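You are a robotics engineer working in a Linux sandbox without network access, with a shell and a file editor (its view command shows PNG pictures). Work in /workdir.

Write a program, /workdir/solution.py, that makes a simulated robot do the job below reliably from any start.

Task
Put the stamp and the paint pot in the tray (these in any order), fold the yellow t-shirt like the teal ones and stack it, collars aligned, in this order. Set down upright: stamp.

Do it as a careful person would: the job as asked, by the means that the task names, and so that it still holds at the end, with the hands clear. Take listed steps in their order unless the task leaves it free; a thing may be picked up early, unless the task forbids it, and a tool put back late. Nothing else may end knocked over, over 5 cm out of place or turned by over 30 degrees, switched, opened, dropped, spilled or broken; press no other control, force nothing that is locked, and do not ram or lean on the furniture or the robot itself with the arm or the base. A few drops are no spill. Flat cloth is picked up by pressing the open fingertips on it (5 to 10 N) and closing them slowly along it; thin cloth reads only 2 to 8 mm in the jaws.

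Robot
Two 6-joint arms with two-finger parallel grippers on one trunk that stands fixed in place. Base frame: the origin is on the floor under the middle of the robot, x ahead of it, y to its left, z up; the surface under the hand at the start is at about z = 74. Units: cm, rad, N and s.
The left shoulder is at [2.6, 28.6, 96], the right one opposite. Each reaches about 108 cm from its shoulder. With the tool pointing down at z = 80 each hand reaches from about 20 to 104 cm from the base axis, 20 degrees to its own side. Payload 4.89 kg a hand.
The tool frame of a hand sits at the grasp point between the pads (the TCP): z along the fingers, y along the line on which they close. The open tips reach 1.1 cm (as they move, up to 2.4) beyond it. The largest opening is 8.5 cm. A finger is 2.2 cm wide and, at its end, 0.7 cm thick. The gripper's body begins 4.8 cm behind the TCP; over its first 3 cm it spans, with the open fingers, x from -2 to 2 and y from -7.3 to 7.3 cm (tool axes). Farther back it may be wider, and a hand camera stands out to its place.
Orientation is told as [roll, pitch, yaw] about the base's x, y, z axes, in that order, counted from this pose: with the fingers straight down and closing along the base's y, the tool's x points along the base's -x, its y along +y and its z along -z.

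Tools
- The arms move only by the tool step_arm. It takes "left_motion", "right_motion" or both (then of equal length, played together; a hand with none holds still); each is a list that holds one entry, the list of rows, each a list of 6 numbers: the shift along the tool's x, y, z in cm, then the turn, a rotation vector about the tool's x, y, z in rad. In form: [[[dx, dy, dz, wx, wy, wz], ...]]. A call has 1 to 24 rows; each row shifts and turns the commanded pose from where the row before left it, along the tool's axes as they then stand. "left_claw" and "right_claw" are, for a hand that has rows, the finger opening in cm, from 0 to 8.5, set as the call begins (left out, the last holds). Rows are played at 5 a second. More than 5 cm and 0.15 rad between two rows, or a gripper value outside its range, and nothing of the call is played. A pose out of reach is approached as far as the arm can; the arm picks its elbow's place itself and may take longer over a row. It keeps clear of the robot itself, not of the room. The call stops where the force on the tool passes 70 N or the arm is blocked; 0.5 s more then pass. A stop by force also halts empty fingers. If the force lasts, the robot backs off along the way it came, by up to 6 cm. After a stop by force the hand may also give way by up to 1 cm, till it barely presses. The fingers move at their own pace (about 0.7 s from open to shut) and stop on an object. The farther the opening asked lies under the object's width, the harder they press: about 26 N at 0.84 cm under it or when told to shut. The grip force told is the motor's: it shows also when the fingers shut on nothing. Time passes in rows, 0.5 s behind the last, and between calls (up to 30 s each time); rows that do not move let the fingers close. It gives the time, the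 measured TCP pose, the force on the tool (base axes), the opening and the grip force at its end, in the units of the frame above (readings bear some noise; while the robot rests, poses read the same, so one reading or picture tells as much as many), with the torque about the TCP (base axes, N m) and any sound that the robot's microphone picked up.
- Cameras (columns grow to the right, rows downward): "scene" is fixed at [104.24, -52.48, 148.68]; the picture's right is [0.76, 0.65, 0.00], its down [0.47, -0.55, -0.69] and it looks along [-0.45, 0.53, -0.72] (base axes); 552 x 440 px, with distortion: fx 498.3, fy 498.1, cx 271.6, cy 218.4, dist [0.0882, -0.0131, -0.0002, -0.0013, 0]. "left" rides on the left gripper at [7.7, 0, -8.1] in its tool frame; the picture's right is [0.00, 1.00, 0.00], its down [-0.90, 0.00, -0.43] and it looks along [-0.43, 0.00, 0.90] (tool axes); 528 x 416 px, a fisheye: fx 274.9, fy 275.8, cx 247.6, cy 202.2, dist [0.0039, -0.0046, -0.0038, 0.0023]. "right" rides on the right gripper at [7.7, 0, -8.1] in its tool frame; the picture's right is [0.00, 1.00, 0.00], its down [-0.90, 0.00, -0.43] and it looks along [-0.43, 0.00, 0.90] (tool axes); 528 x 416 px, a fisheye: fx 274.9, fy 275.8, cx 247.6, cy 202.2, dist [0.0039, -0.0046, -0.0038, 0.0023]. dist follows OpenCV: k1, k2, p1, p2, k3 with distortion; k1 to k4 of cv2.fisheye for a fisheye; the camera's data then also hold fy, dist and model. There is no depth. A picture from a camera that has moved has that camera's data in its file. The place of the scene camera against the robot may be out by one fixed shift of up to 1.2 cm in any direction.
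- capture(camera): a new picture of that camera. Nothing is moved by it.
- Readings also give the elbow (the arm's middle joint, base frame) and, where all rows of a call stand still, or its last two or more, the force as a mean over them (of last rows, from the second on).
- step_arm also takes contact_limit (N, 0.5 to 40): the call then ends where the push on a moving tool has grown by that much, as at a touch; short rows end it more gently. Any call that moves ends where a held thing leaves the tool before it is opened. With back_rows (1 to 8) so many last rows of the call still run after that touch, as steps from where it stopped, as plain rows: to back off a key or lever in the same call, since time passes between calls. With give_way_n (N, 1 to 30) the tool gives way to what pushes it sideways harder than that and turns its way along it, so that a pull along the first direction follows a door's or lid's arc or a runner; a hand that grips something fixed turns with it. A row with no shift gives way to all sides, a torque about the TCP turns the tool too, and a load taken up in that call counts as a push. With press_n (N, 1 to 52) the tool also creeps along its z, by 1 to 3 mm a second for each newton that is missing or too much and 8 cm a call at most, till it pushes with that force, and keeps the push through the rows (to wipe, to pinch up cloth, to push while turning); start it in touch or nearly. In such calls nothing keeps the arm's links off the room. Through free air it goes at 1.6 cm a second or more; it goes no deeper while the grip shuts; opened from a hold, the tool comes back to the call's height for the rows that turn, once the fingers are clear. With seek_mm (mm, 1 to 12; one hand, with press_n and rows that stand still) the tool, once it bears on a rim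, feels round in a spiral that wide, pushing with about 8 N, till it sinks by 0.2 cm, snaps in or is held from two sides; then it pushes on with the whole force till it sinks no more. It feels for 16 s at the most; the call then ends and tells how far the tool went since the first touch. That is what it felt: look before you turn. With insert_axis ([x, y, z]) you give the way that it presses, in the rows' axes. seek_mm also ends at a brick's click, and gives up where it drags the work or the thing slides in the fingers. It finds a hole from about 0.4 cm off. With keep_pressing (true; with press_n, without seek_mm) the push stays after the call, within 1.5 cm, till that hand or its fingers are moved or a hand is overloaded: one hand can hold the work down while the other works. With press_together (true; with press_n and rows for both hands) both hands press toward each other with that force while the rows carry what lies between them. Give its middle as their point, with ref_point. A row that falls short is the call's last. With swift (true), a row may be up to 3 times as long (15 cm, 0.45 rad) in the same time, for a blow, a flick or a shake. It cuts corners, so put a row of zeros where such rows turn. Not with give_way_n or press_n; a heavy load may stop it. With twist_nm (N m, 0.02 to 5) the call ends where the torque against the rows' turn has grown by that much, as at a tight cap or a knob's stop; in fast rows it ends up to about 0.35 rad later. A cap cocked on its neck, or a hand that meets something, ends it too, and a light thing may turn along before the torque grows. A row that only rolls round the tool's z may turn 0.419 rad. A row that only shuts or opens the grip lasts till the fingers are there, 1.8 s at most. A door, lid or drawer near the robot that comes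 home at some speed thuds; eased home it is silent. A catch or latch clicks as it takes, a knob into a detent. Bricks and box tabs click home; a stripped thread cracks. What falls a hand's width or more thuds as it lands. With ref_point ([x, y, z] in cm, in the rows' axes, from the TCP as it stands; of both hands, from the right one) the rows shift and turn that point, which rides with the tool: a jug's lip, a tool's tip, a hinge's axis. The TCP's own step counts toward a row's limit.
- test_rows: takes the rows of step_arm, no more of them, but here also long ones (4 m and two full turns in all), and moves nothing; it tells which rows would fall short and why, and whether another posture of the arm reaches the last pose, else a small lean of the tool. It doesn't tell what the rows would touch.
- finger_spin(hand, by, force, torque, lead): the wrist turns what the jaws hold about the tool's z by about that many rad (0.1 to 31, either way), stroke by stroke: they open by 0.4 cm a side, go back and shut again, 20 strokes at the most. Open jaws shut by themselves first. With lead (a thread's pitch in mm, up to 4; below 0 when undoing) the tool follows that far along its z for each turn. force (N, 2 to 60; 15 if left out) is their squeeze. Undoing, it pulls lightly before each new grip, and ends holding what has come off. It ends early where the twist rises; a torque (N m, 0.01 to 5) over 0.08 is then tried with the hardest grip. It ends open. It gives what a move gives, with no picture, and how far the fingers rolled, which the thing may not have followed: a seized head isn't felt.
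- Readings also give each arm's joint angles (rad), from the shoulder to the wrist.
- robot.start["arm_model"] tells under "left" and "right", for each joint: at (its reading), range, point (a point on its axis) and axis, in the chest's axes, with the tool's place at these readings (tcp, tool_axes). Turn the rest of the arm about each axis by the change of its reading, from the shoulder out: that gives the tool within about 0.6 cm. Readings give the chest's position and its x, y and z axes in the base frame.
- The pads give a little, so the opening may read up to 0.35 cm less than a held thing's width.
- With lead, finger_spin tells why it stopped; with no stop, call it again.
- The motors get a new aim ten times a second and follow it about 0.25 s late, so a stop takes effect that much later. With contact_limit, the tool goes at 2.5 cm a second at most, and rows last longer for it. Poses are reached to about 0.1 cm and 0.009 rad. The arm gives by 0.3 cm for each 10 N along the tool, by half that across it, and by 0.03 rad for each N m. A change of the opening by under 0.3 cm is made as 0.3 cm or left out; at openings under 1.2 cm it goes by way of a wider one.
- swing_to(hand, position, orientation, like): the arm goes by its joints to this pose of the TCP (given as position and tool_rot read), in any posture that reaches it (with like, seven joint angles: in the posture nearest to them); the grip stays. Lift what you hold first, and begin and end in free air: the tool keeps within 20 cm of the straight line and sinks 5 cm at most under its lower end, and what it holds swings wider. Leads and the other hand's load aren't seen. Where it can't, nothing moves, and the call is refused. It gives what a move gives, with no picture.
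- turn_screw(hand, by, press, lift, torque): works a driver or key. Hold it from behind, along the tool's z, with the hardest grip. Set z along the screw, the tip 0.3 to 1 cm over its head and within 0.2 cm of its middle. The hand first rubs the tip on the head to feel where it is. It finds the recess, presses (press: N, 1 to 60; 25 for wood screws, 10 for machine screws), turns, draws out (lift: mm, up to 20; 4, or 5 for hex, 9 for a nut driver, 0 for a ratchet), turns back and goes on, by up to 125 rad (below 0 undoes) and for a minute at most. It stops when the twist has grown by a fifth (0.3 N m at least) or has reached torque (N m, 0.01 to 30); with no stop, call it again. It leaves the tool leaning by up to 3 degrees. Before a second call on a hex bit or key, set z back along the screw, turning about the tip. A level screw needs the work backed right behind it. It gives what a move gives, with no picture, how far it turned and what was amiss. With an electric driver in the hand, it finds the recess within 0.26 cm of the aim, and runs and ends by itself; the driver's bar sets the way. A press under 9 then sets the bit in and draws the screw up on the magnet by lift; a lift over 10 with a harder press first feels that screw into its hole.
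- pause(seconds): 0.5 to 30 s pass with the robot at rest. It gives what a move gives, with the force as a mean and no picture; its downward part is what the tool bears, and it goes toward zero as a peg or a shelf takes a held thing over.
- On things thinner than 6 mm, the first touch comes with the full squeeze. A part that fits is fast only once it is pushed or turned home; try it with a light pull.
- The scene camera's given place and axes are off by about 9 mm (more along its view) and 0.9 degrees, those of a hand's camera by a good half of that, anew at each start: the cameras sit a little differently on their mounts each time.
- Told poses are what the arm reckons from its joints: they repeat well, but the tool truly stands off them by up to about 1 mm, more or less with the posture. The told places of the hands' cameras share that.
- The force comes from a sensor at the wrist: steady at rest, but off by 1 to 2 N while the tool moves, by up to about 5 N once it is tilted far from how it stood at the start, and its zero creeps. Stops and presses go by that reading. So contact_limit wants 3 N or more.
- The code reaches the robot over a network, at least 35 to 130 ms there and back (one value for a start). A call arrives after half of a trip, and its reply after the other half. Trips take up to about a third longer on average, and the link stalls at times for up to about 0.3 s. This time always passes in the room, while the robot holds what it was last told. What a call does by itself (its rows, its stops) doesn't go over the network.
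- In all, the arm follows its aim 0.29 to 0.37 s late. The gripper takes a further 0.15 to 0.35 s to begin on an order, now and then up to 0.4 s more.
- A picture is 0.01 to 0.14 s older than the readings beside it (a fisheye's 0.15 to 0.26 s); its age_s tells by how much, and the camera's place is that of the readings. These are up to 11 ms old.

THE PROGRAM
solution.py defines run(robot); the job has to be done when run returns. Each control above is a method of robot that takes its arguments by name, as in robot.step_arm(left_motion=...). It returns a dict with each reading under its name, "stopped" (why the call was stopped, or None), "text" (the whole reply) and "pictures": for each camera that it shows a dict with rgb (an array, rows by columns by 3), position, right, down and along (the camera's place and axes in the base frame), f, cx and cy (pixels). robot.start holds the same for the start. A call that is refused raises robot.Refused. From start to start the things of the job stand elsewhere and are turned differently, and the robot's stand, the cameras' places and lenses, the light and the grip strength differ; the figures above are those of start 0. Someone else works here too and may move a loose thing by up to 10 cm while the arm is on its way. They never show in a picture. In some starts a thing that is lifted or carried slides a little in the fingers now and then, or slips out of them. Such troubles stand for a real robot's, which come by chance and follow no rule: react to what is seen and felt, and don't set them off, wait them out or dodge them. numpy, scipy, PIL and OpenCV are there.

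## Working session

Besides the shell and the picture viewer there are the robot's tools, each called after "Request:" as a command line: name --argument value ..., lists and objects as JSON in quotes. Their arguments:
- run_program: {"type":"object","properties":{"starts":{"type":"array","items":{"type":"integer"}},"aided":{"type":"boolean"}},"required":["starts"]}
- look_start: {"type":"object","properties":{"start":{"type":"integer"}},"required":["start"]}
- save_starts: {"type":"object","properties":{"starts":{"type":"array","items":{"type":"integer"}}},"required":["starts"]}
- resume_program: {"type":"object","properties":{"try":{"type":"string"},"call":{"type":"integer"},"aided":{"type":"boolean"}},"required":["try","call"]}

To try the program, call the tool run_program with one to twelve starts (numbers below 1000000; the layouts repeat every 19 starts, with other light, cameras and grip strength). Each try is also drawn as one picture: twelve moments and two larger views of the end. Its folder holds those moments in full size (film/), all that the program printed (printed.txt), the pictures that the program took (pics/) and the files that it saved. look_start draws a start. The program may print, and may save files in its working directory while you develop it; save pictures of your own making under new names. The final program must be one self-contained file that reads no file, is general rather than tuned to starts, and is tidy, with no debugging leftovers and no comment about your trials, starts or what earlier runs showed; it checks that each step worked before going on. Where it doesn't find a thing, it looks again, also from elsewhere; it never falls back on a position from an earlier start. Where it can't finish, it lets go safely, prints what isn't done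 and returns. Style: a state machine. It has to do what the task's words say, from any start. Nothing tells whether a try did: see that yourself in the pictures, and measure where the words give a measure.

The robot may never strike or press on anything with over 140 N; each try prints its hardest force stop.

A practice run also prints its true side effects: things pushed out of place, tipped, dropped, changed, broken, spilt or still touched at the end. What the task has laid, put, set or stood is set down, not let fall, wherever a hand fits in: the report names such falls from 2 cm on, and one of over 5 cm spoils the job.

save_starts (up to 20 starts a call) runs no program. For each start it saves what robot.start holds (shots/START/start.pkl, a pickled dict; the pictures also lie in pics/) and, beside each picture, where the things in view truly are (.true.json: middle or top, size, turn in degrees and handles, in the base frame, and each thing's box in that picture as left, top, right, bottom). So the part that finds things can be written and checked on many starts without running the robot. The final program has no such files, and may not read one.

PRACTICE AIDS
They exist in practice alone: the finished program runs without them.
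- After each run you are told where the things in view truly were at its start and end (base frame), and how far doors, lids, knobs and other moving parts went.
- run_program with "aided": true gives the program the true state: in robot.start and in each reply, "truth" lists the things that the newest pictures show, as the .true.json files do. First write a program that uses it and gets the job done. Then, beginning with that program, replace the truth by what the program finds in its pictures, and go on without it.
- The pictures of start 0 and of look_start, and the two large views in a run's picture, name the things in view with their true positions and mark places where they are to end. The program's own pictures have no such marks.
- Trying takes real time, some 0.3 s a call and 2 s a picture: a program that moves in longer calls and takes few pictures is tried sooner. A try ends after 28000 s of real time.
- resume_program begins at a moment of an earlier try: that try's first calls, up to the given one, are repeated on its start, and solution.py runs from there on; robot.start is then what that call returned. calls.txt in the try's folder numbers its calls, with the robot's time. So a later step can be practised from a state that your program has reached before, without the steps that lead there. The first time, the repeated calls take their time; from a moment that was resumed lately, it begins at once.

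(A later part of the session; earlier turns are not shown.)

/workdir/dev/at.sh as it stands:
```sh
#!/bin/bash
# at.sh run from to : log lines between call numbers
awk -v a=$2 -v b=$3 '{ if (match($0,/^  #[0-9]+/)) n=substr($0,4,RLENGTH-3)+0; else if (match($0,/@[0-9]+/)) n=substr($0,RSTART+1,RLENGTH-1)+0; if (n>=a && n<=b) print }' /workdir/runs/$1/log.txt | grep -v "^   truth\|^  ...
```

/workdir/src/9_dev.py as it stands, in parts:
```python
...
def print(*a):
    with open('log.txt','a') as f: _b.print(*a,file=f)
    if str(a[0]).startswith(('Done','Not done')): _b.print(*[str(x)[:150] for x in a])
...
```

```bash
cd /workdir; cat src/1_head.py src/2_view.py src/3_things.py src/9_dev.py; cat dev/build.sh dev/last.sh dev/fq.py
```

```text
"""Put the stamp and the paint pot in the tray, then fold the yellow t-shirt and stack it.

Lengths are in cm and angles in rad, in the base frame, unless a name says otherwise.
"""
from collections import Counter, namedtuple
from functools import partial
from itertools import product

import cv2
import numpy as np
from scipy.optimize import least_squares, minimize
from scipy.spatial.transform import Rotation

TABLE = 74.0
HANDS = ("left", "right")
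SIDE = {"left": 1.0, "right": -1.0}
OTHER = {"left": "right", "right": "left"}
UP = np.array([0.0, 0.0, 1.0])
FINGERS_DOWN = np.diag([-1.0, 1.0, -1.0])


class Setback(Exception):
    """A step did not work; the job looks at the table again and goes on from what it sees."""


# ---------------------------------------------------------------- geometry

def turn(vector):
    return Rotation.from_rotvec(vector).as_matrix()


def direction(angle):
    return np.array([np.cos(angle), np.sin(angle)])


def bearing(vector):
    return np.arctan2(vector[1], vector[0])


def wrap(angle, period=2 * np.pi):
    return (angle + period / 2) % period - period / 2


def length(vectors):
    return np.linalg.norm(vectors, axis=-1)


def unit(vector):
    return vector / max(length(vector), 1e-9)


def at(xy, z):
    """Points of the plane, raised to the height z."""
    xy = np.asarray(xy, float)[..., :2]
    return np.concatenate([xy, np.broadcast_to(z, xy.shape[:-1])[..., None]], -1)


class Frame:
    """A level frame: an origin and the bearing of its first axis."""

    def __init__(self, origin, angle):
        self.origin, self.angle = np.asarray(origin, float), angle
        self.axes = np.array([direction(angle), direction(angle + np.pi / 2)])

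    def world(self, points):
        return self.origin + np.asarray(points, float) @ self.axes

    def local(self, points):
        return (np.asarray(points, float) - self.origin) @ self.axes.T


class Box(Frame):
    """A level rectangle about its frame's origin."""

    def __init__(self, origin, angle, size):
        super().__init__(origin, angle)
        self.size = np.asarray(size, float)

    @classmethod
    def around(cls, points, near=0.0):
        """The smallest box round the points, with its first axis nearest to the bearing `near`."""
        angle = np.radians(cv2.minAreaRect(points.astype(np.float32))[2])
        frame = Frame((0, 0), near + wrap(angle - near, np.pi / 2))
        low, high = frame.local(points).min(0), frame.local(points).max(0)
        return cls(frame.world((low + high) / 2), frame.angle, high - low)

    def corners(self):
        return self.world(np.array([(1, 1), (1, -1), (-1, -1), (-1, 1)]) * self.size / 2)

    def outside(self, points):
        """How far points lie beyond the sides; below zero within."""
        return (np.abs(self.local(points)) - self.size / 2).max(-1)


class Grid:
    """Square cells over a part of the table; rows run along x and columns along y."""

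    def __init__(self, low, high, step):
        self.low, self.step = np.asarray(low, float), step
        axes = [np.arange(a, b, step) for a, b in zip(low, high)]
        self.xy = np.stack(np.meshgrid(*axes, indexing="ij"), -1)

    def fill(self, *polygons):
        mask = np.zeros(self.xy.shape[:2], np.uint8)
        for polygon in polygons:
            cells = (polygon - self.low)[:, ::-1] / self.step
            cv2.fillPoly(mask, [np.round(cells * 16).astype(np.int32)], 1, shift=4)
        return mask > 0

    def read(self, image, points):
        cells = np.round((np.asarray(points) - self.low) / self.step).astype(int)
        cells = np.clip(cells, 0, np.array(image.shape[:2]) - 1)
        return image[cells[..., 0], cells[..., 1]]

    def depth(self, mask):
        """For each cell of the mask, the distance to its outline."""
        return cv2.distanceTransform(mask.astype(np.uint8), cv2.DIST_L2, 5) * self.step

    def smooth(self, mask, operation, radius):
        size = 2 * int(round(radius / self.step)) + 1
        kernel = cv2.getStructuringElement(cv2.MORPH_ELLIPSE, (size, size))
        return cv2.morphologyEx(mask.astype(np.uint8), operation, kernel) > 0


def blobs(mask):
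    """The connected parts of a mask with their holes filled, the largest first."""
    outlines = cv2.findContours(mask.astype(np.uint8), cv2.RETR_EXTERNAL, cv2.CHAIN_APPROX_NONE)[0]
    for outline in sorted(outlines, key=cv2.contourArea, reverse=True):
        yield cv2.drawContours(np.zeros(mask.shape, np.uint8), [outline], 0, 1, -1) > 0


def largest(mask):
    return next(blobs(mask), mask)


# ---------------------------------------------------------------- pictures

class View:
    """A picture of a hand's camera. Colours are log ratios (red/green, green/blue, green),
    counted from those of the table top, which takes out the light and the camera's cast."""

    def __init__(self, picture, mount, table_colour=None):
        self.picture = picture
        self.focus = np.array([picture["f"], picture["fy"]])
        self.middle = np.array([picture["cx"], picture["cy"]])
        self.remount(mount)
        self.rgb = picture["rgb"].astype(np.float32)
        red, green, blue = np.moveaxis(np.log(cv2.GaussianBlur(self.rgb, (0, 0), 0.7) + 4), -1, 0)
        self.colour = np.stack([red - green, green - blue, green], -1)
        rows, columns = np.indices(green.shape)
        across, down = (columns - self.middle[0]) / self.focus[0], (rows - self.middle[1]) / self.focus[1]
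        fingers = (down > 0.55) | ((np.abs(across) > 0.29) & (down > 0.1 + np.maximum(np.abs(across) - 0.5, 0)))
        self.clear = (~fingers & (np.hypot(across, down) < 0.98)).astype(np.float32)
        self.table_colour = self.measure_table_colour(table_colour)
        self.colour -= self.table_colour

    def remount(self, mount):
        """Correct the told camera pose by a shift and a turn in the camera's own axes."""
        axes = np.stack([self.picture[name] for name in ("right", "down", "along")], 1)
        self.place, self.axes = self.picture["position"] + axes @ mount[:3], axes @ turn(mount[3:])

    def measure_table_colour(self, known):
        if known is None:
            ahead = Grid((72, -25), (115, 25), 1.0)
            known = np.median(self.sample(self.colour, at(ahead.xy, TABLE))[self.sees(ahead, TABLE)], axis=0)
        alike = (length(self.colour[..., :2] - known[:2]) < 0.05) & (self.clear > 0)
        return np.median(self.colour[alike], axis=0) if alike.sum() > 3000 else known

    def pixels(self, points):
        x, y, z = np.moveaxis((points - self.place) @ self.axes, -1, 0)
        radius = np.hypot(x, y) + 1e-9
        angle = np.arctan2(radius, z)
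        bent = angle * np.polyval([*self.picture["dist"][::-1], 1], np.minimum(angle, 1.3) ** 2)
        return self.middle + self.focus * np.stack([x, y], -1) * (bent / radius)[..., None]

    def ground(self, pixels, z):
        """Where the rays of these pixels meet the level plane at z."""
        flat = (np.asarray(pixels, float) - self.middle) / self.focus
        bent = length(flat)[..., None] + 1e-9
        angle = bent
        for _ in range(4):
            angle = bent / np.polyval([*self.picture["dist"][::-1], 1], angle ** 2)
        rays = np.concatenate([flat / bent * np.sin(angle), np.cos(angle)], -1) @ self.axes.T
        return self.place[:2] + rays[..., :2] * (z - self.place[2]) / np.minimum(rays[..., 2:], -1e-3)

    def sample(self, image, points):
        pixels = self.pixels(points).astype(np.float32)
        return cv2.remap(image, pixels[..., 0], pixels[..., 1], cv2.INTER_LINEAR)

    def sees(self, grid, z):
        return self.sample(self.clear, at(grid.xy, z)) > 0.99

    def plan(self, kind, grid, z):
        """The cells of the level plane at z that show this kind of colour."""
        return COLOURS[kind](*np.moveaxis(self.sample(self.colour, at(grid.xy, z)), -1, 0)) & self.sees(grid, z)

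    def mask(self, kind):
        return COLOURS[kind](*np.moveaxis(self.colour, -1, 0)) & (self.clear > 0)


COLOURS = {
    "table": lambda a, b, light: (np.hypot(a, b) < 0.075) & (np.abs(light) < 0.5),
    "yellow": lambda a, b, light: (b > 0.27) & (a > -0.12) & (a < 0.25 * b + 0.02),
    "teal": lambda a, b, light: (a < -0.4) & (b < 0.05),
    "grey": lambda a, b, light: (a < -0.07) & (a > -0.3) & (b < 0.03),
    "white": lambda a, b, light: (a < -0.07) & (a > -0.3) & (b < 0.03) & (light > 0.2),
    "red": lambda a, b, light: (a > 0.3) & (b < 0.4 * a),
    "wood": lambda a, b, light: (b > 0.11) & (a > 0.3 * b + 0.01) & (a < 1.1 * b),
}


def table_outline(view):
    """The pixels at which the table top ends, leaving out those where the picture does."""
    kernel = np.ones((7, 7), np.uint8)
    top = largest(cv2.morphologyEx(view.mask("table").astype(np.uint8), cv2.MORPH_OPEN, kernel))
    inner = cv2.erode(view.clear, kernel, borderValue=0) > 0
    rim = top & (cv2.erode(top.astype(np.uint8), np.ones((3, 3), np.uint8)) == 0) & inner
    rows, columns = np.argwhere(rim)[::2].T
    outward = -np.stack(np.gradient(cv2.GaussianBlur(top.astype(np.float32), (0, 0), 3)), -1)[rows, columns, ::-1]
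    steps = np.arange(-2.0, 4.0, 0.25)[:, None] * (outward / (length(outward)[:, None] + 1e-9))[:, None]
    probes = (np.c_[columns, rows][:, None] + steps).astype(np.float32)
    light = cv2.remap(cv2.GaussianBlur(view.rgb.sum(-1), (0, 0), 1), probes[..., 0], probes[..., 1], cv2.INTER_CUBIC)
    rise = np.maximum(np.gradient(light, axis=1), 0)[..., None] ** 4 + 1e-9
    pixels = ((probes * rise).sum(1) / rise.sum(1))[light[:, -1] > 1.15 * light[:, 0]]
    return pixels[length(view.ground(pixels, TABLE) - view.place[:2]) < 110]


def calibrate(views):
    """Find the table, and the camera mounts with which all views agree on its outline."""
    everyone = [view for hand in HANDS for view in views[hand]]
    outlines = [table_outline(view) for view in everyone]
    points = np.concatenate([view.ground(pixels, TABLE) for view, pixels in zip(everyone, outlines)])
    if len(points) < 300:
        raise Setback("the table top is not seen")
    low, high = np.percentile(points, (0.2, 99.8), axis=0)
    state = np.r_[np.zeros(12), (low + high) / 2, 0.0, high - low]
    spread = np.tile([0.4, 0.4, 0.4, 0.007, 0.007, 0.007], 2)

    def unpack(state):
        mounts = dict(zip(HANDS, state[:12].reshape(2, 6)))
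        for hand in HANDS:
            for view in views[hand]:
                view.remount(mounts[hand])
        return Box(state[12:14], state[14], state[15:]), mounts

    def errors(state, firmness):
        table, _ = unpack(state)
        parts = [firmness * state[:12] / spread]
        for view, pixels in zip(everyone, outlines):
            points = view.ground(pixels, TABLE)
            slant = length(at(points, TABLE) - view.place) ** 2 / (view.place[2] - TABLE)
            misses = table.outside(points) / (0.004 * slant)
            parts.append(np.sign(misses) * np.sqrt(np.log1p((misses / firmness) ** 2)))
        return np.concatenate(parts)

    for firmness in (12.0, 4.0, 1.0):
        state = least_squares(errors, state, x_scale=np.r_[spread, 1, 1, 0.01, 1, 1], args=(firmness,),
                              max_nfev=20).x
        table, _ = unpack(state)
        ends = [-table.size[1] / 2, table.size[1] / 2]
        for i, view in enumerate(everyone):
            local = table.local(view.ground(outlines[i], TABLE))
            axis = (np.abs(local) - table.size / 2).argmax(1)
            sign = np.sign(local[np.arange(len(local)), axis])
            flank = sign * table.local(view.place[:2])[axis] > table.size[axis] / 2 + 2
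            outlines[i] = outlines[i][~flank]
            ends += list(local[np.abs(np.abs(local[:, 0]) - table.size[0] / 2) < 1, 1])
        # the table runs on at least as far as its long edges do
        low, high = np.percentile(ends, (0.5, 99.5))
        low, high = (end if abs(end) > abs(side) + 4 else side for end, side in zip((low, high), ends))
        state[12:14], state[16] = table.world((0, (low + high) / 2)), high - low
    return unpack(state)


# ---------------------------------------------------------------- finding the rigid things

# An item is a body of revolution: convex parts, each given as (height, radius) rings.
Item = namedtuple("Item", "name parts radius grip_height grip_width")
STAMP = Item("stamp", (((0.4, 2.6), (1.7, 2.6)), ((1.7, 0.9), (3.0, 0.9)),
                       ((2.9, 0.9), (4.0, 1.55), (5.6, 1.55), (6.3, 1.1))), 2.6, 4.4, 3.0)
POT = Item("paint pot", (((0, 2.2), (5.5, 2.2)),), 2.2, 3.8, 4.4)
Sighting = namedtuple("Sighting", "place lying match")  # lying: bearing from foot to top, or None
TRAY_FLOOR, TRAY_RIM = TABLE + 0.4, TABLE + 2.2


def table_grid(table, step=0.25):
    return Grid(table.corners().min(0), table.corners().max(0), step)


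def whole(view, grid, mask, z):
    """Whether the picture shows the mask with a margin all round."""
    return view.sees(grid, z)[grid.smooth(mask, cv2.MORPH_DILATE, 1.0)].all()


def find_tray(view, table):
    grid, z = table_grid(table), TRAY_RIM - 0.6
    pale = view.plan("grey", grid, z) | view.plan("wood", grid, z) | view.plan("red", grid, z)
    pale &= table.outside(view.ground(view.pixels(at(grid.xy, z)), TABLE)) < -0.7
    for blob in blobs(grid.smooth(pale, cv2.MORPH_CLOSE, 0.75)):
        if pale[blob].mean() < 0.6:
            continue
        blob = largest(grid.smooth(blob, cv2.MORPH_OPEN, 2.9))
        if blob.sum() * grid.step ** 2 < 120 or not whole(view, grid, blob, z):
            return None
        box = Box.around(grid.xy[blob])
        if box.size[1] > box.size[0]:
            box = Box.around(grid.xy[blob], box.angle - np.sign(box.angle) * np.pi / 2)
        return box if blob.sum() * grid.step ** 2 > 0.85 * box.size.prod() else None
    return None


def print_cells(view, grid, z, cloth):
    """The cells of a shirt's flower print."""
    marks = view.plan("red", grid, z) | view.plan("white", grid, z)
    return marks & (grid.depth(cloth) > 0.8)


def find_pile(view, table, z):
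    """The teal pile as a box whose first axis points to the collars, away from the print."""
    grid = table_grid(table)
    pile = largest(grid.smooth(view.plan("teal", grid, z), cv2.MORPH_OPEN, 0.5))
    flowers = print_cells(view, grid, z, pile)
    if pile.sum() * grid.step ** 2 < 300 or not flowers.any() or not whole(view, grid, pile, z):
        return None
    return Box.around(grid.xy[pile], bearing(grid.xy[pile].mean(0) - grid.xy[flowers].mean(0)))


def item_rings(item, place, lying):
    """The outline points of each part of an item that stands at a place, or lies with its grip there."""
    angles = np.linspace(0, 2 * np.pi, 20, endpoint=False)
    if lying is None:
        foot, axes = at(place, TABLE), np.eye(3)
    else:
        axes = turn(lying * UP) @ turn([0, np.pi / 2, 0])
        foot = at(place, TABLE + item.radius) - item.grip_height * axes[:, 2]
    return [foot + np.concatenate([at(radius * direction(angles).T, height) for height, radius in part]) @ axes.T
            for part in item.parts]


def fit_item(view, item, blob, hidden):
    """The pose, standing or lying, whose silhouette matches a blob of the picture best."""
    middle = np.argwhere(blob).mean(0)[::-1]
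    half = int(1.3 * np.sqrt(blob.sum())) + 4
    zoom = 60.0 / half
    crop = np.array([[zoom, 0, 60 - zoom * middle[0]], [0, zoom, 60 - zoom * middle[1]]])
    blob, hidden = (cv2.warpAffine(m.astype(np.float32), crop, (120, 120)) for m in (blob, hidden))

    def mismatch(pose):
        shape = np.zeros((120, 120), np.uint8)
        for points in item_rings(item, pose[:2], pose[2] / 3 if len(pose) > 2 else None):
            hull = cv2.convexHull(np.round(16 * (view.pixels(points) * zoom + crop[:, 2])).astype(np.int32))
            cv2.fillConvexPoly(shape, hull, 1, shift=4)
        return 1 - (shape * blob).sum() / np.maximum(shape * (1 - hidden), blob).sum()

    def refine(pose):
        simplex = np.vstack([pose, pose + 0.8 * np.eye(len(pose))])
        return minimize(mismatch, pose, method="Nelder-Mead", options=dict(initial_simplex=simplex, xatol=0.05))

    centre = view.ground(middle, TABLE + 2.6)
    stands = refine(centre)
    starts = [np.r_[centre + 1.5 * direction(angle), 3 * angle] for angle in np.arange(0, 6.2, np.pi / 6)]
    lies = refine(min(starts, key=mismatch))
    if lies.fun > stands.fun - 0.04:
        return Sighting(stands.x, None, 1 - stands.fun)
    place, lying = lies.x[:2], lies.x[2] / 3
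    if item is POT:  # its silhouette is the same from both ends, but the lid is the paler one
        along = np.linspace(-3.3, 1.2, 10)[None, :, None] * direction(lying)
        light = view.sample(view.colour, at(place + along, TABLE + 2 * item.radius))[0, :, 2]
        if light[:3].mean() > light[-3:].mean():
            place, lying = place + (5.5 - 2 * item.grip_height) * direction(lying), lying + np.pi
    return Sighting(place, wrap(lying), 1 - lies.fun)


def find_item(view, item, table, tray):
    """The best sighting of the stamp anywhere on the table, or of the pot outside the tray."""
    pixels = np.indices(view.clear.shape)[::-1].transpose(1, 2, 0)
    hidden = view.mask("yellow") | view.mask("teal")
    hidden = cv2.dilate(np.any([hidden, *blobs(hidden)], axis=0).astype(np.uint8), np.ones((3, 3), np.uint8)) > 0
    hidden |= (view.clear == 0) | (table.outside(view.ground(pixels, TABLE)) > -0.7)
    if item is STAMP:
        shown = view.mask("wood")
    else:
        hidden |= view.mask("wood") | (tray.outside(view.ground(pixels, TRAY_RIM - 1)) < 1.0)
        shown = ~view.mask("table") & (view.colour[..., 2] > -0.9)
    shown = cv2.morphologyEx((shown & ~hidden).astype(np.uint8), cv2.MORPH_OPEN, np.ones((3, 3), np.uint8))
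    sightings = []
    for blob in blobs(shown):
        middle = view.ground(np.argwhere(blob).mean(0)[::-1], TABLE + 3)
        area = blob.sum() * (length(at(middle, TABLE + 3) - view.place) / view.focus[0]) ** 2
        if 11 < area < 50 and (item is STAMP or view.mask("white")[blob].mean() > 0.15):
            sightings.append(fit_item(view, item, blob, hidden & ~blob))
    best = max(sightings, key=lambda sighting: sighting.match, default=None)
    return best if best and best.match > (0.58 if item is STAMP else 0.68) else None


def find_stowed_pot(view, tray):
    """The place of the pot in the tray, by the round edge of its lid or else by its red label."""
    grid = Grid(tray.origin - 12, tray.origin + 12, 0.15)
    inside = tray.outside(grid.xy) < -2.0
    light = view.sample(view.colour, at(grid.xy, TABLE + 5.9))[..., 2]
    slopes = np.gradient(light, grid.step)
    ring = direction(np.linspace(0, 2 * np.pi, 32, endpoint=False)).T
    falls = [np.roll(-(way[0] * slopes[0] + way[1] * slopes[1]), np.round(-POT.radius * way / grid.step).astype(int),
                     (0, 1)) for way in ring]
    roundness = np.tanh(np.array(falls) / 0.15).mean(0) * inside
    if roundness.max() > 0.72:
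        return grid.xy[np.unravel_index(roundness.argmax(), roundness.shape)]
    beside_stamp = grid.smooth(grid.smooth(view.plan("wood", grid, TABLE + 2), cv2.MORPH_OPEN, 0.6), cv2.MORPH_DILATE, 2)
    label = grid.xy[view.plan("red", grid, TABLE + 2) & (tray.outside(grid.xy) < -0.5) & ~beside_stamp]
    return label.mean(0) if len(label) * grid.step ** 2 > 0.6 else None




# ================================================================ DEV ONLY
import builtins as _b, pickle as _pk, glob as _glob, time as _time, os as _os, traceback as _tb
np.set_printoptions(suppress=True, precision=1, linewidth=200)
def print(*a):
    with open('log.txt','a') as f: _b.print(*a,file=f)
    if str(a[0]).startswith(('Done','Not done')): _b.print(*[str(x)[:150] for x in a])
class _Robot:
    def __init__(s,r): s.r=r; s.start=r.start; s.Refused=r.Refused; s.n=0; s.t=r.start['t']; s.truth=r.start.get('truth')
    def note(s,o):
        s.n+=1; s.t=o.get('t',s.t); s.truth=o.get('truth') or s.truth; return o
    def capture(s,**k): return s.note(s.r.capture(**k))
    def step_arm(s,**k):
        t=_time.time(); t0=s.t; o=s.note(s.r.step_arm(**k))
        print(f"  #{s.n} [{s.t:.0f} +{s.t-t0:.1f} r{_time.time()-t:.0f}]",*[f"{h[0]} {np.array(o[h+'_position'])} F{np.array(o[h+'_ft_force'])} g{o[h+'_finger_gap']}" for h in HANDS if h+'_motion' in k],*[x for x in k if '_motion' not in x and 'claw' not in x],(o['stopped'] or '')[:90])
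        if 'short' in o['text'] or 'ound' in o['text'][-400:]: print('   TEXT',[l[:250] for l in o['text'].split('\n') if 'short' in l or 'ound' in l])
        return o
def _enc(o):
    if isinstance(o,Box): return ('__Box',o.origin,o.angle,o.size)
    if isinstance(o,Frame): return ('__Frame',o.origin,o.angle)
    if isinstance(o,Item): return ('__Item',o.name)
    if hasattr(o,'_fields'): return ('__nt',type(o).__name__,[_enc(x) for x in o])
    if isinstance(o,Counter): return o
    if isinstance(o,dict): return {k:_enc(v) for k,v in o.items()}
    if isinstance(o,(list,tuple)): return type(o)(_enc(x) for x in o)
    return o
def _dec(o):
    if isinstance(o,tuple) and o and isinstance(o[0],str) and o[0].startswith('__'):
        return {'__Box':lambda:Box(*o[1:]),'__Frame':lambda:Frame(*o[1:]),'__Item':lambda:STAMP if o[1]=='stamp' else POT,'__nt':lambda:globals()[o[1]](*[_dec(x) for x in o[2]])}[o[0]]()
    if isinstance(o,Counter): return o
    if isinstance(o,dict): return {k:_dec(v) for k,v in o.items()}
    if isinstance(o,(list,tuple)): return type(o)(_dec(x) for x in o)
    return o
_D={}
def _draw():
    if 'img' in _D: cv2.imwrite(_D['name'],_D['img'][...,::-1])
def _px(p): return (int((_D['hi'][1]-p[1])/0.16),int((_D['hi'][0]-p[0])/0.16))
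_ci=Cloth.__init__
def _cloth(s,view,table,z):
    _ci(s,view,table,z); j=_D['job']; c=(s.points.min(0)+s.points.max(0))/2 if s.area>50 else np.array([80,0]); y=np.clip(c[1],view.place[1]-25,view.place[1]+25)
    _D['hi']=hi=np.array([j.edge+56,y+36]); g=Grid(hi-(62,72),hi,0.16)
    _D['img']=im=np.ascontiguousarray(np.clip(view.sample(view.rgb,at(g.xy,z)),0,255).astype(np.uint8)[::-1,::-1]); _D['name']=f"c{j.robot.n:03d}_{_D['state']}.png"
    for x in range(50,131,10): cv2.putText(im,str(x),(0,_px((x,0))[1]+3),0,.35,(0,0,255))
    for y in range(-80,81,10): cv2.putText(im,'|'+str(y),(_px((0,y))[0]-1,im.shape[0]-4),0,.35,(0,0,255))
    for t in j.robot.truth or []:
        if t['name']=='yellow t-shirt' and 'own_corners' in t:
            for k,p in enumerate(t['own_corners']+[t['neck']]): cv2.circle(im,_px(p),2,[(255,0,0),(255,0,0),(0,0,255),(0,0,255),(0,255,0)][k],-1)
            print('   truth',{k:t.get(k) for k in('centre','corners','top_z','lies_open')})
            if 'stack' in _D['state'] or 'pile' in _D['state']:
                for p in t['corners']: cv2.circle(im,_px(p),3,(255,255,255),1)
        if 'teal' in t['name'] and ('stack' in _D['state'] or 'pile' in _D['state']):
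            print('   teal',t['centre'],t['yaw'],t['size'])
            cv2.polylines(im,[np.array([_px(p) for p in Box(t['centre'][:2],np.radians(t['yaw']),t['size'][:2]).corners()])],True,(255,0,0) if t['centre'][2]>76 else (0,0,255),1)
    print(f"   cloth {_D['name']} area {s.area:.0f} whole {s.whole} print {len(s.print)*.04:.0f} cam {view.place}"); _draw()
Cloth.__init__=_cloth
_rec=recognise
def recognise(cloth,l,r):
    d,m=_rec(cloth,l,r); print(f"   drape {d.held} match {m:.2f} span {length(l-r):.1f}")
    for h in d.halves(): cv2.polylines(_D['img'],[np.array([_px(p) for p in h])],True,(0,90,255),1)
    cv2.putText(_D['img'],f"{m:.2f} up={cloth.face_up}",(30,36),0,.5,(255,255,255)); _draw(); return d,m
class _Job(Job):
    def enter(s,state):
        _D['state']=state; r=s.robot
        _pk.dump(dict(t=s.arms.reading['t'],pos=[s.arms.reading[h+'_position'] for h in HANDS],n=r.n,state=state,aim=_enc(s.arms.aim),opening=s.arms.opening,
                      job=_enc({k:v for k,v in s.__dict__.items() if k not in('robot','arms')})),open(f'st{r.n:03d}_{state}.pkl','wb'))
        print(f" == {state} @{r.n} t={r.t:.0f} real {_time.time()-_D['t0']:.0f}",s.tips if state=='lay_again' else '')
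        if state in _CFG.get('stop',()): return 'done'
        if _time.time()-_D['t0']>_CFG.get('real',1e9) or _os.path.exists('/workdir/STOP'): return 'done'
        return super().enter(state)
    def view(s,hand):
        v=super().view(hand); _pk.dump((v.picture,s.mounts[hand],s.table_colours[hand],s.robot.truth),open(f'v{s.robot.n:03d}.pkl','wb')); return v
    def pinch(s,grips,*a,**k):
        print('   pinch',{h:g.place for h,g in grips.items()})
        if 'img' in _D:
            for h,g in grips.items(): cv2.drawMarker(_D['img'],_px(g.place),(255,0,255) if h=='left' else (0,255,255),0,9,1)
            _draw()
        return super().pinch(grips,*a,**k)
def run(robot):
    r=_Robot(robot); job=_Job(r); _D['job']=job; _D['t0']=_time.time(); state='survey'
    if robot.start['t']>0:
        best=[]
        for f in _glob.glob('/workdir/runs/*/st*.pkl'):
            d=_pk.load(open(f,'rb')); best.append((length(np.ravel(d['pos'])-np.ravel([robot.start[h+'_position'] for h in HANDS]))+abs(d['t']-robot.start['t'])*.3,-_os.path.getmtime(f),f))
        e,_,f=min(best); d=_pk.load(open(f,'rb')); print('resume',f,round(e,2))
        job.__dict__.update(_dec(d['job'])); job.arms.aim=_dec(d['aim']); job.arms.opening=d['opening']; state=d['state']; r.n=d['n']; job.visits[state]-=1
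    try: job.run(_CFG.get('state',state))
    except Exception: print(_tb.format_exc()[-1500:]); _b.print(_tb.format_exc()[-600:])
    print(f" == end t={r.t:.0f} real {_time.time()-_D['t0']:.0f}")
#!/bin/bash
# build.sh 'CFG dict'  -> dev build;  build.sh final -> clean build
cd /workdir
if [ "$1" = final ]; then cat src/[1-8]_*.py > solution.py; else cat src/[1-9]_*.py > solution.py; echo "_CFG=${1:-{\}}" >> solution.py; [ -n "$2" ] && cat $2 >> solution.py; fi
python3 -m py_compile solution.py && python3 -m pyflakes solution.py 2>/dev/null; wc -l solution.py
#!/bin/bash
cd /workdir; R=$(ls runs | tail -1); dev/at.sh $R 0 9999 $1 | grep -v "^ #.*g8.5\|^ pinch" | { [ -z "$1" ] && grep -v "^ #" || cat; }
python3 - runs/$R <<'P'
import sys,glob,cv2,numpy as np
ims=[];last=None
for f in sorted(glob.glob(sys.argv[1]+'/c*_*.png')):
    if 'inspect' in f or 'return' in f or f.endswith('_stack.png') and 'check' not in f: continue
    a=cv2.imread(f); b=a.astype(int); m=(b[...,1]-b[...,0]>55)&(b[...,2]>120); r,c=np.argwhere(m).T; (y0,y1),(x0,x1)=[np.percentile(v,(.2,99.8)) for v in(r,c)]
    if last is not None and np.abs(last-(y0,y1,x0,x1)).max()<2 and 'half' in f: ims.pop()
    last=np.array((y0,y1,x0,x1)); z=0.85 if y1-y0>200 else 1.55; w=int((x1-x0)*z)+30
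    im=cv2.warpAffine(a,np.array([[z,0,w/2-z*(x0+x1)/2],[0,z,145-z*(y0+y1)/2]]),(w,290),flags=cv2.INTER_CUBIC); cv2.putText(im,f.split('/')[-1][1:-4],(3,285),0,.4,(255,255,255),1,cv2.LINE_AA); ims.append(im)
cv2.imwrite('/workdir/viz/a.png',np.hstack(ims[-8:]))
P
import sys,glob,cv2,numpy as np
rows=[]
for run in sys.argv[1:]:
    cs=sorted(glob.glob(run+'/c*_*.png')); fh=[i for i,c in enumerate(cs) if 'fold_half' in c]
    if not fh: continue
    e=fh[-1]; s=max(i for i in range(e) if 'inspect' in cs[i]); fs=[c for c in cs[s:e] if 'fold_sides' in c]
    cp=[c for c in cs[e:] if 'check_packet' in c][:1]; ck=[c for c in cs[e:] if 'check_stack' in c][:2]
    sel=[fs[0],fs[1] if len(fs)>1 else None,cs[e]]+cp+ck; ims=[]
    for f in (sel+[None]*6)[:6]:
        w=330 if len(ims)==0 else 210
        if f is None: ims.append(np.zeros((300,w,3),np.uint8)); continue
        a=cv2.imread(f); b=a.astype(int); m=(b[...,1]-b[...,0]>55)&(b[...,2]>120); r,c=np.argwhere(m).T; cy,cx=[(np.percentile(v,1)+np.percentile(v,99))/2 for v in(r,c)]
        z=0.9 if len(ims)<3 else 1.1
        im=cv2.warpAffine(a,np.array([[z,0,w/2-z*cx],[0,z,150-z*cy]]),(w,300),flags=cv2.INTER_AREA)
        cv2.putText(im,run.split('start')[1]+' '+f.split('/')[-1][1:-4],(3,295),0,.42,(255,255,255),1,cv2.LINE_AA); ims.append(im)
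    rows.append(np.hstack(ims))
cv2.imwrite('/workdir/viz/a.png',np.vstack(rows))
```

```bash
cd /workdir; dev/last.sh; ls runs/037*
```

```text
resume /workdir/runs/036_start33/st079_inspect.pkl 0.0
 == inspect @79 t=177 real 0 
 drape [[47.3 -13.8]
 [47.3 17.2]] match 0.96 span 32.8
 flat 34.7 35.1 [20.6 20.7] 2.0
 == fold_sides @81 t=181 real 7 
 == fold_sides @99 t=214 real 129 
 == fold_sides @107 t=229 real 171 
 == fold_sides @112 t=241 real 203 
 == fold_sides @127 t=273 real 320 
 == fold_half @129 t=276 real 326 
 == check_packet @142 t=310 real 479 
 packet [84.7 3.4] [23.3 22.8] 2 fill 0.94 stray 1.2 excess [-0.9 1.7] print [-2.9 -1.2]
 == fetch_pile @144 t=313 real 490 
Not done: the yellow t-shirt is not folded and stacked neatly
 == end t=317 real 493
c081_inspect.png
c083_fold_sides.png
c101_fold_sides.png
c109_fold_sides.png
c115_fold_sides.png
c129_fold_sides.png
c131_fold_half.png
c144_check_packet.png
calls.txt
film
film.png
log.txt
pics
printed.txt
solution.py
st079_inspect.pkl
st081_fold_sides.pkl
st099_fold_sides.pkl
st107_fold_sides.pkl
st112_fold_sides.pkl
st127_fold_sides.pkl
st129_fold_half.pkl
st142_check_packet.pkl
st144_fetch_pile.pkl
v081.pkl
v083.pkl
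v101.pkl
v109.pkl
v115.pkl
v129.pkl
v131.pkl
v144.pkl
```

View /workdir/viz/a.png

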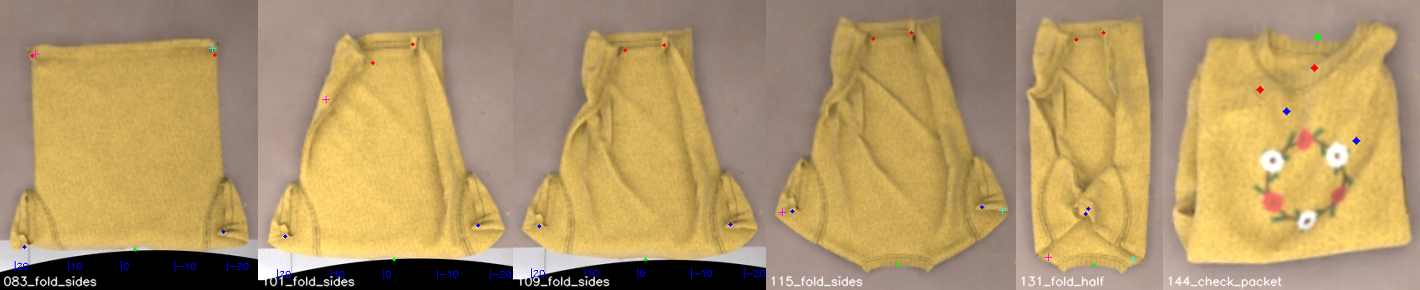

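```bash
cd /workdir; python3 dev/fq.py runs/032_start{19,25,28,33,34} ; ls runs | tail -22; python3 -c "
import cv2; print(cv2.imread('/workdir/viz/a.png').shape)"; diff <(sed -n '/def fold_sides/,/def see_packet/p' /tmp/src_032/6_job.py) /dev/null | cut -c3- | head -90
```

```text
027_start17
028_start17
029_start17
030_start17
031_start17
032_start19
032_start20
032_start21
032_start24
032_start25
032_start28
032_start30
032_start32
032_start33
032_start34
032_start36
032_start37
033_start1
034_start33
035_start33
036_start33
037_start33
(1500, 1380, 3)
62d0
    def fold_sides(self):
        """Fold in the sleeves or else the hem's corners, whichever make the shirt wider than the pile."""
        crease, frame = self.pile.size[1] / 2 - 0.1, self.body
        cloth = self.see_cloth((self.edge + 22, self.middle))
        along, across = frame.local(cloth.points).T
        for start, end, slant, inset in ((-9, 21, 0.0, 1.2), (38, 56, 0.35, 1.1)):
            zone = across[(along > start) & (along < end)]
            if len(zone) == 0 or self.side_folds > 8:
                raise Setback("the sides of the shirt do not stay folded")
            if np.ptp(zone) < 2 * crease + 3:
                continue
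            for side in (side for side in (1, -1) if (side * zone).max() > crease + 1.5):
                def merit(places):
                    local = frame.local(places)
                    return np.where((local[:, 0] > start) & (local[:, 0] < end), local @ (slant, side), -np.inf)

                self.side_folds += 1
                self.fold_in(frame, cloth.grip(merit, inset), side * (crease - 0.6 * slant))
            return "fold_sides"
        return "fold_half"

    def fold_half(self):
        """Take the strip by its shoulders, draw it taut, and lay the shoulders over on the hem."""
        arms = self.arms
        centre = (self.edge + 22, self.middle)
        cloth = self.see_cloth(centre)
        frame = cloth.body_frame(np.arange(20, 44, 2.0))
        headings = {hand: frame.angle - SIDE[hand] * np.pi / 2 for hand in HANDS}
        overhang = self.edge - frame.origin[0]
        if overhang > 0.5:
            along = overhang + 3.5
            sides = dict(zip(HANDS[::-1], cloth.sides(frame, [along])[0]))
            self.pinch({hand: Grip(frame.world((along, sides[hand] - 2 * SIDE[hand])), -SIDE[hand] * frame.axes[1])
                        for hand in HANDS}, headings)
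            shift = at((overhang + 1.5) * frame.axes[0], 0)
            self.carry({hand: [arms.aim[hand].point + way for way in (1.7 * UP, shift + 1.7 * UP, shift + 0.7 * UP)]
                        for hand in HANDS}, step=2.5)
            arms.stay(HANDS, 3.5)
            cloth = self.see_cloth(centre)
        local = frame.local(cloth.points)
        collar = np.percentile(local[:, 0], 0.3)
        middle = np.percentile(local[local[:, 0] < collar + 8, 1], (1, 99)).mean()
        ends = {hand: np.percentile(local[np.abs(local[:, 1] - middle - 8.6 * SIDE[hand]) < 1, 0], 0.5) + 1.7
                for hand in HANDS}
        self.pinch({hand: Grip(frame.world((ends[hand], middle + 8.6 * SIDE[hand])), frame.axes[0]) for hand in HANDS},
                   headings, 5.0)
        strip = SHIRT_LENGTH - 1.7
        drawn = (self.edge + 29 - strip - frame.origin[0]) / frame.axes[0, 0]
        ways = {}
        for hand in HANDS:
            inset = ends[hand] - collar
            start = at(frame.world((drawn + inset, 8.6 * SIDE[hand])), TABLE + 4.5)
            end = at(frame.world((drawn + strip - inset + 1.5, 8.6 * SIDE[hand])), TABLE + 4.3)
            ways[hand] = [arms.aim[hand].point + at(-2 * frame.axes[0], 2), start]
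            ways[hand] += [free_pose(hand, point, headings[hand]) for point in arc(start, end, 15, 8)]
        self.carry(ways, step=3.5)
        self.release({hand: 3 * frame.axes[0] for hand in HANDS})
        return "check_packet"

    # ------------------------------------------------------------ stacking

    def see_packet(self, centre, surface, angle):
```

View /workdir/viz/a.png

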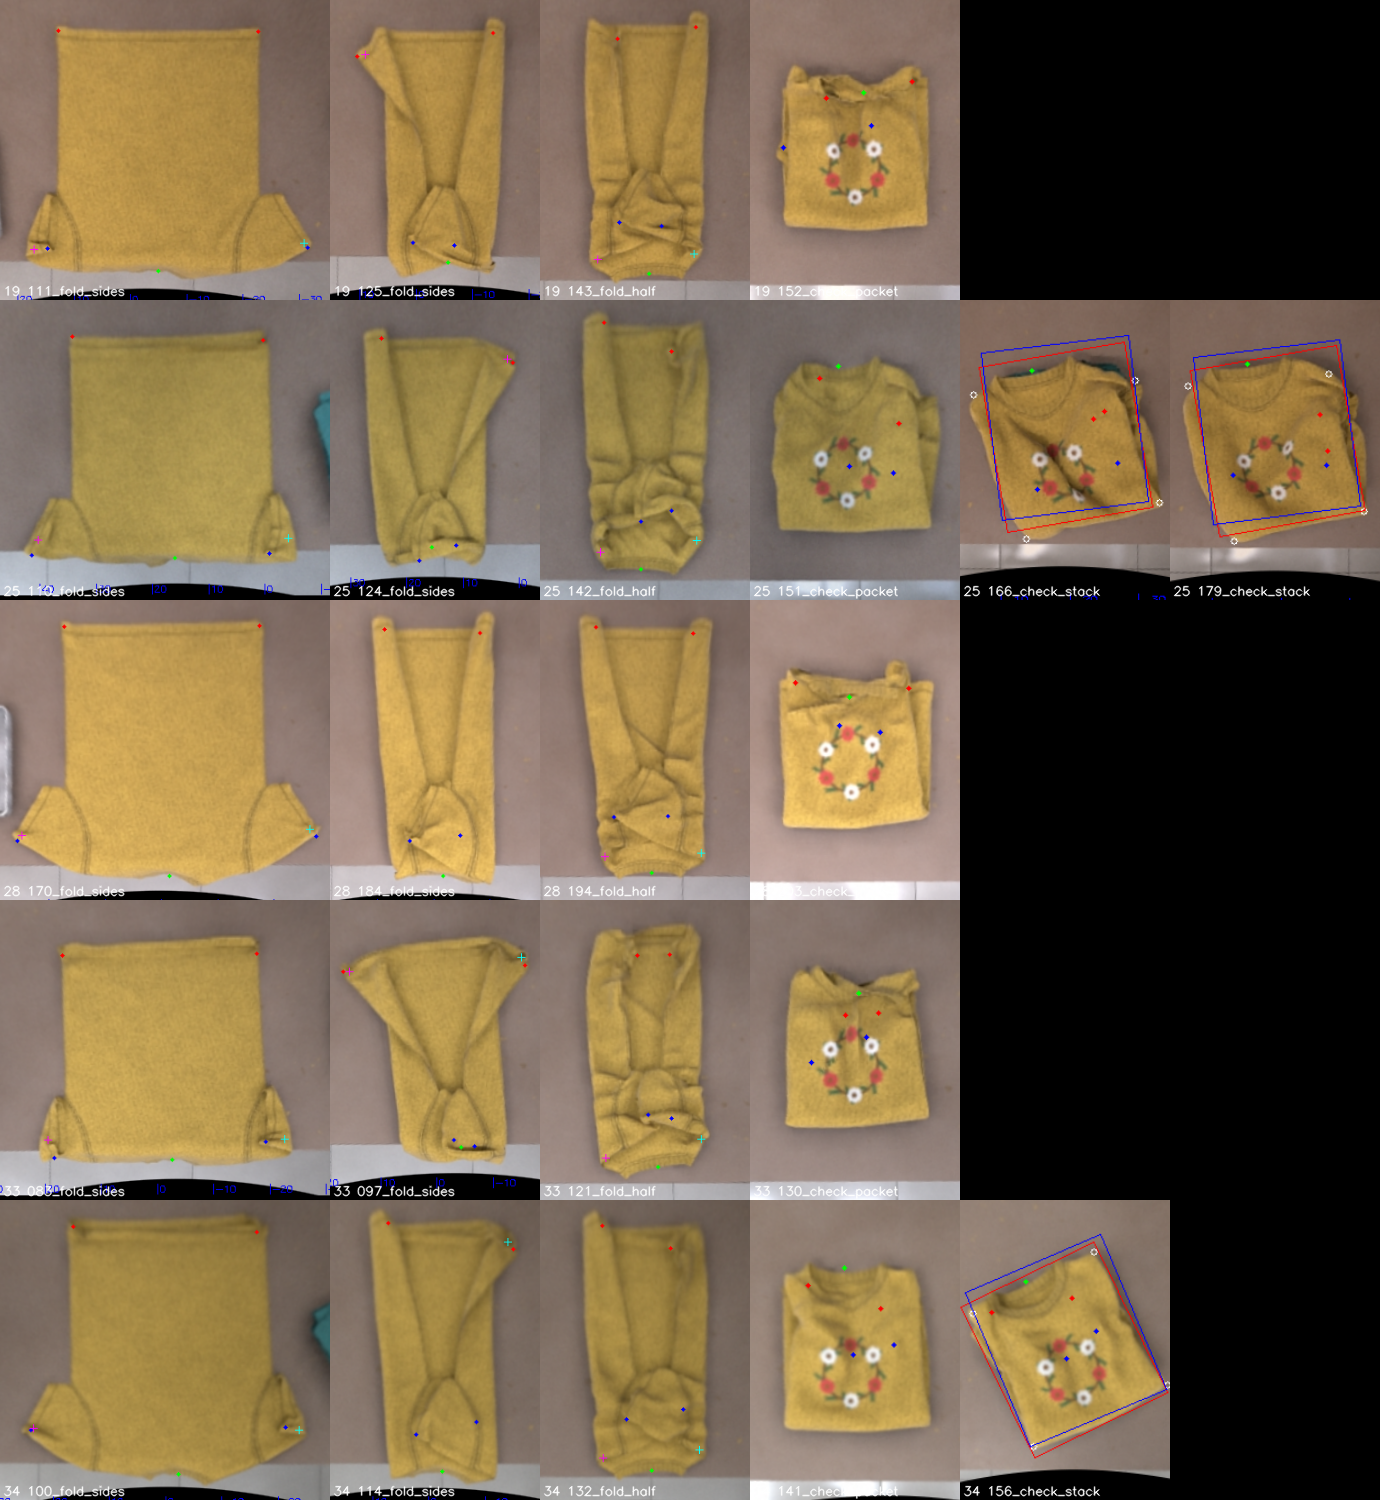

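```bash
cd /workdir; dev/at.sh 037_start33 129 146 F | cut -c1-220; dev/at.sh 036_start33 0 999 | grep -v "^ #" | cut -c1-200 | tail -22
```

```text
 == fold_half @129 t=276 real 326 
 #130 l [56.1 34. 105.9] F[0.3 -0.3 -0.3] g3.04 r [78.5 -6. 121.9] F[-1. 0.3 -0.7] g8.51 
 pinch {'left': array([75.4, 8.7]), 'right': array([74.8, -7.3])}
 #132 l [75.3 8.8 76.7] F[-0.7 -0.7 3.5] g3.44 r [74.8 -7.2 76.9] F[-1.6 -0.1 0.2] g3.39 
 #133 l [75.4 8.8 76.6] F[-0.7 -0.2 5.2] g3.44 r [75. -7.2 76.7] F[-3.1 -1.7 5.3] g3.44 press_n 
 #134 l [75.3 8.8 76.7] F[2. -0.4 7.] g0.0 r [75. -7.2 76.8] F[-0.5 -1.1 6.4] g0.48 press_n 
 #135 l [75.3 8.8 76.8] F[-0.4 -0.2 -0.5] g3.87 
 #136 l [76.2 8.8 76.7] F[-0.2 0.4 5.5] g3.92 
 #137 l [76.2 8.8 76.6] F[0.1 1. 6.1] g3.92 press_n 
 #138 l [76.3 8.7 76.8] F[2.1 -0.1 5.8] g0.32 press_n 
 #139 l [78.5 8.8 92.3] F[-0.3 -0.9 -0.4] g0.29 r [79. -7.2 92.1] F[-0.6 0.8 -0.2] g0.24 
 #140 l [93. 8.8 77.9] F[0.5 -0.3 1.4] g0.29 r [94.5 -7.1 77.8] F[-1.2 0.4 2.3] g0.24 
 #141 l [93. 8.8 77.9] F[0.8 -0.3 0.4] g2.96 r [94.5 -7.1 77.8] F[-0.7 0.2 2.3] g3.04 
 #142 l [92.7 9. 81.8] F[0. -0.3 -0.2] g3.01 r [93.8 -7.3 81.6] F[-0.8 0. -0.5] g3.04 
 == check_packet @142 t=310 real 479 
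 #143 l [56. 34.1 105.7] F[0.5 0.4 0.] g3.01 r [81.8 -5.9 111.2] F[0.1 0.1 -1.3] g8.51 
 packet [84.7 3.4] [23.3 22.8] 2 fill 0.94 stray 1.2 excess [-0.9 1.7] print [-2.9 -1.2]
 == fetch_pile @144 t=313 real 490 
 #145 r [56. -33.9 106.] F[0.9 -0.3 -0.6] g8.51 
 #146 l [56. 34.1 105.7] F[-0.1 0.1 -0.4] g3.01 
Not done: the yellow t-shirt is not folded and stacked neatly
 == end t=317 real 493
resume /workdir/runs/035_start33/st079_inspect.pkl 0.0
 == inspect @79 t=177 real 0 
 drape [[47.3 -13.8]
 [47.3 17.2]] match 0.96 span 32.8
 flat 34.7 35.1 [20.6 20.7] 2.0
 == fold_sides @81 t=181 real 6 
 pinch {'left': array([103. , 16.1])}
 pinch {'right': array([104.3, -16.9])}
 == fold_sides @95 t=210 real 96 
 == fold_sides @100 t=221 real 136 
 pinch {'left': array([82.7, 18.9])}
 pinch {'right': array([84.2, -21.1])}
 == fold_sides @115 t=252 real 256 
 == fold_half @117 t=256 real 260 
 pinch {'left': array([74.6, 7.8]), 'right': array([73.7, -8.2])}
 == check_packet @130 t=286 real 429 
 packet [85.7 0.9] [22.4 22.6] 2 fill 0.95 stray 1.2 excess [-1.8 1.5] print [-3.9 -0.7]
 == fetch_pile @132 t=290 real 433 
Not done: the yellow t-shirt is not folded and stacked neatly
 == end t=294 real 435
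```

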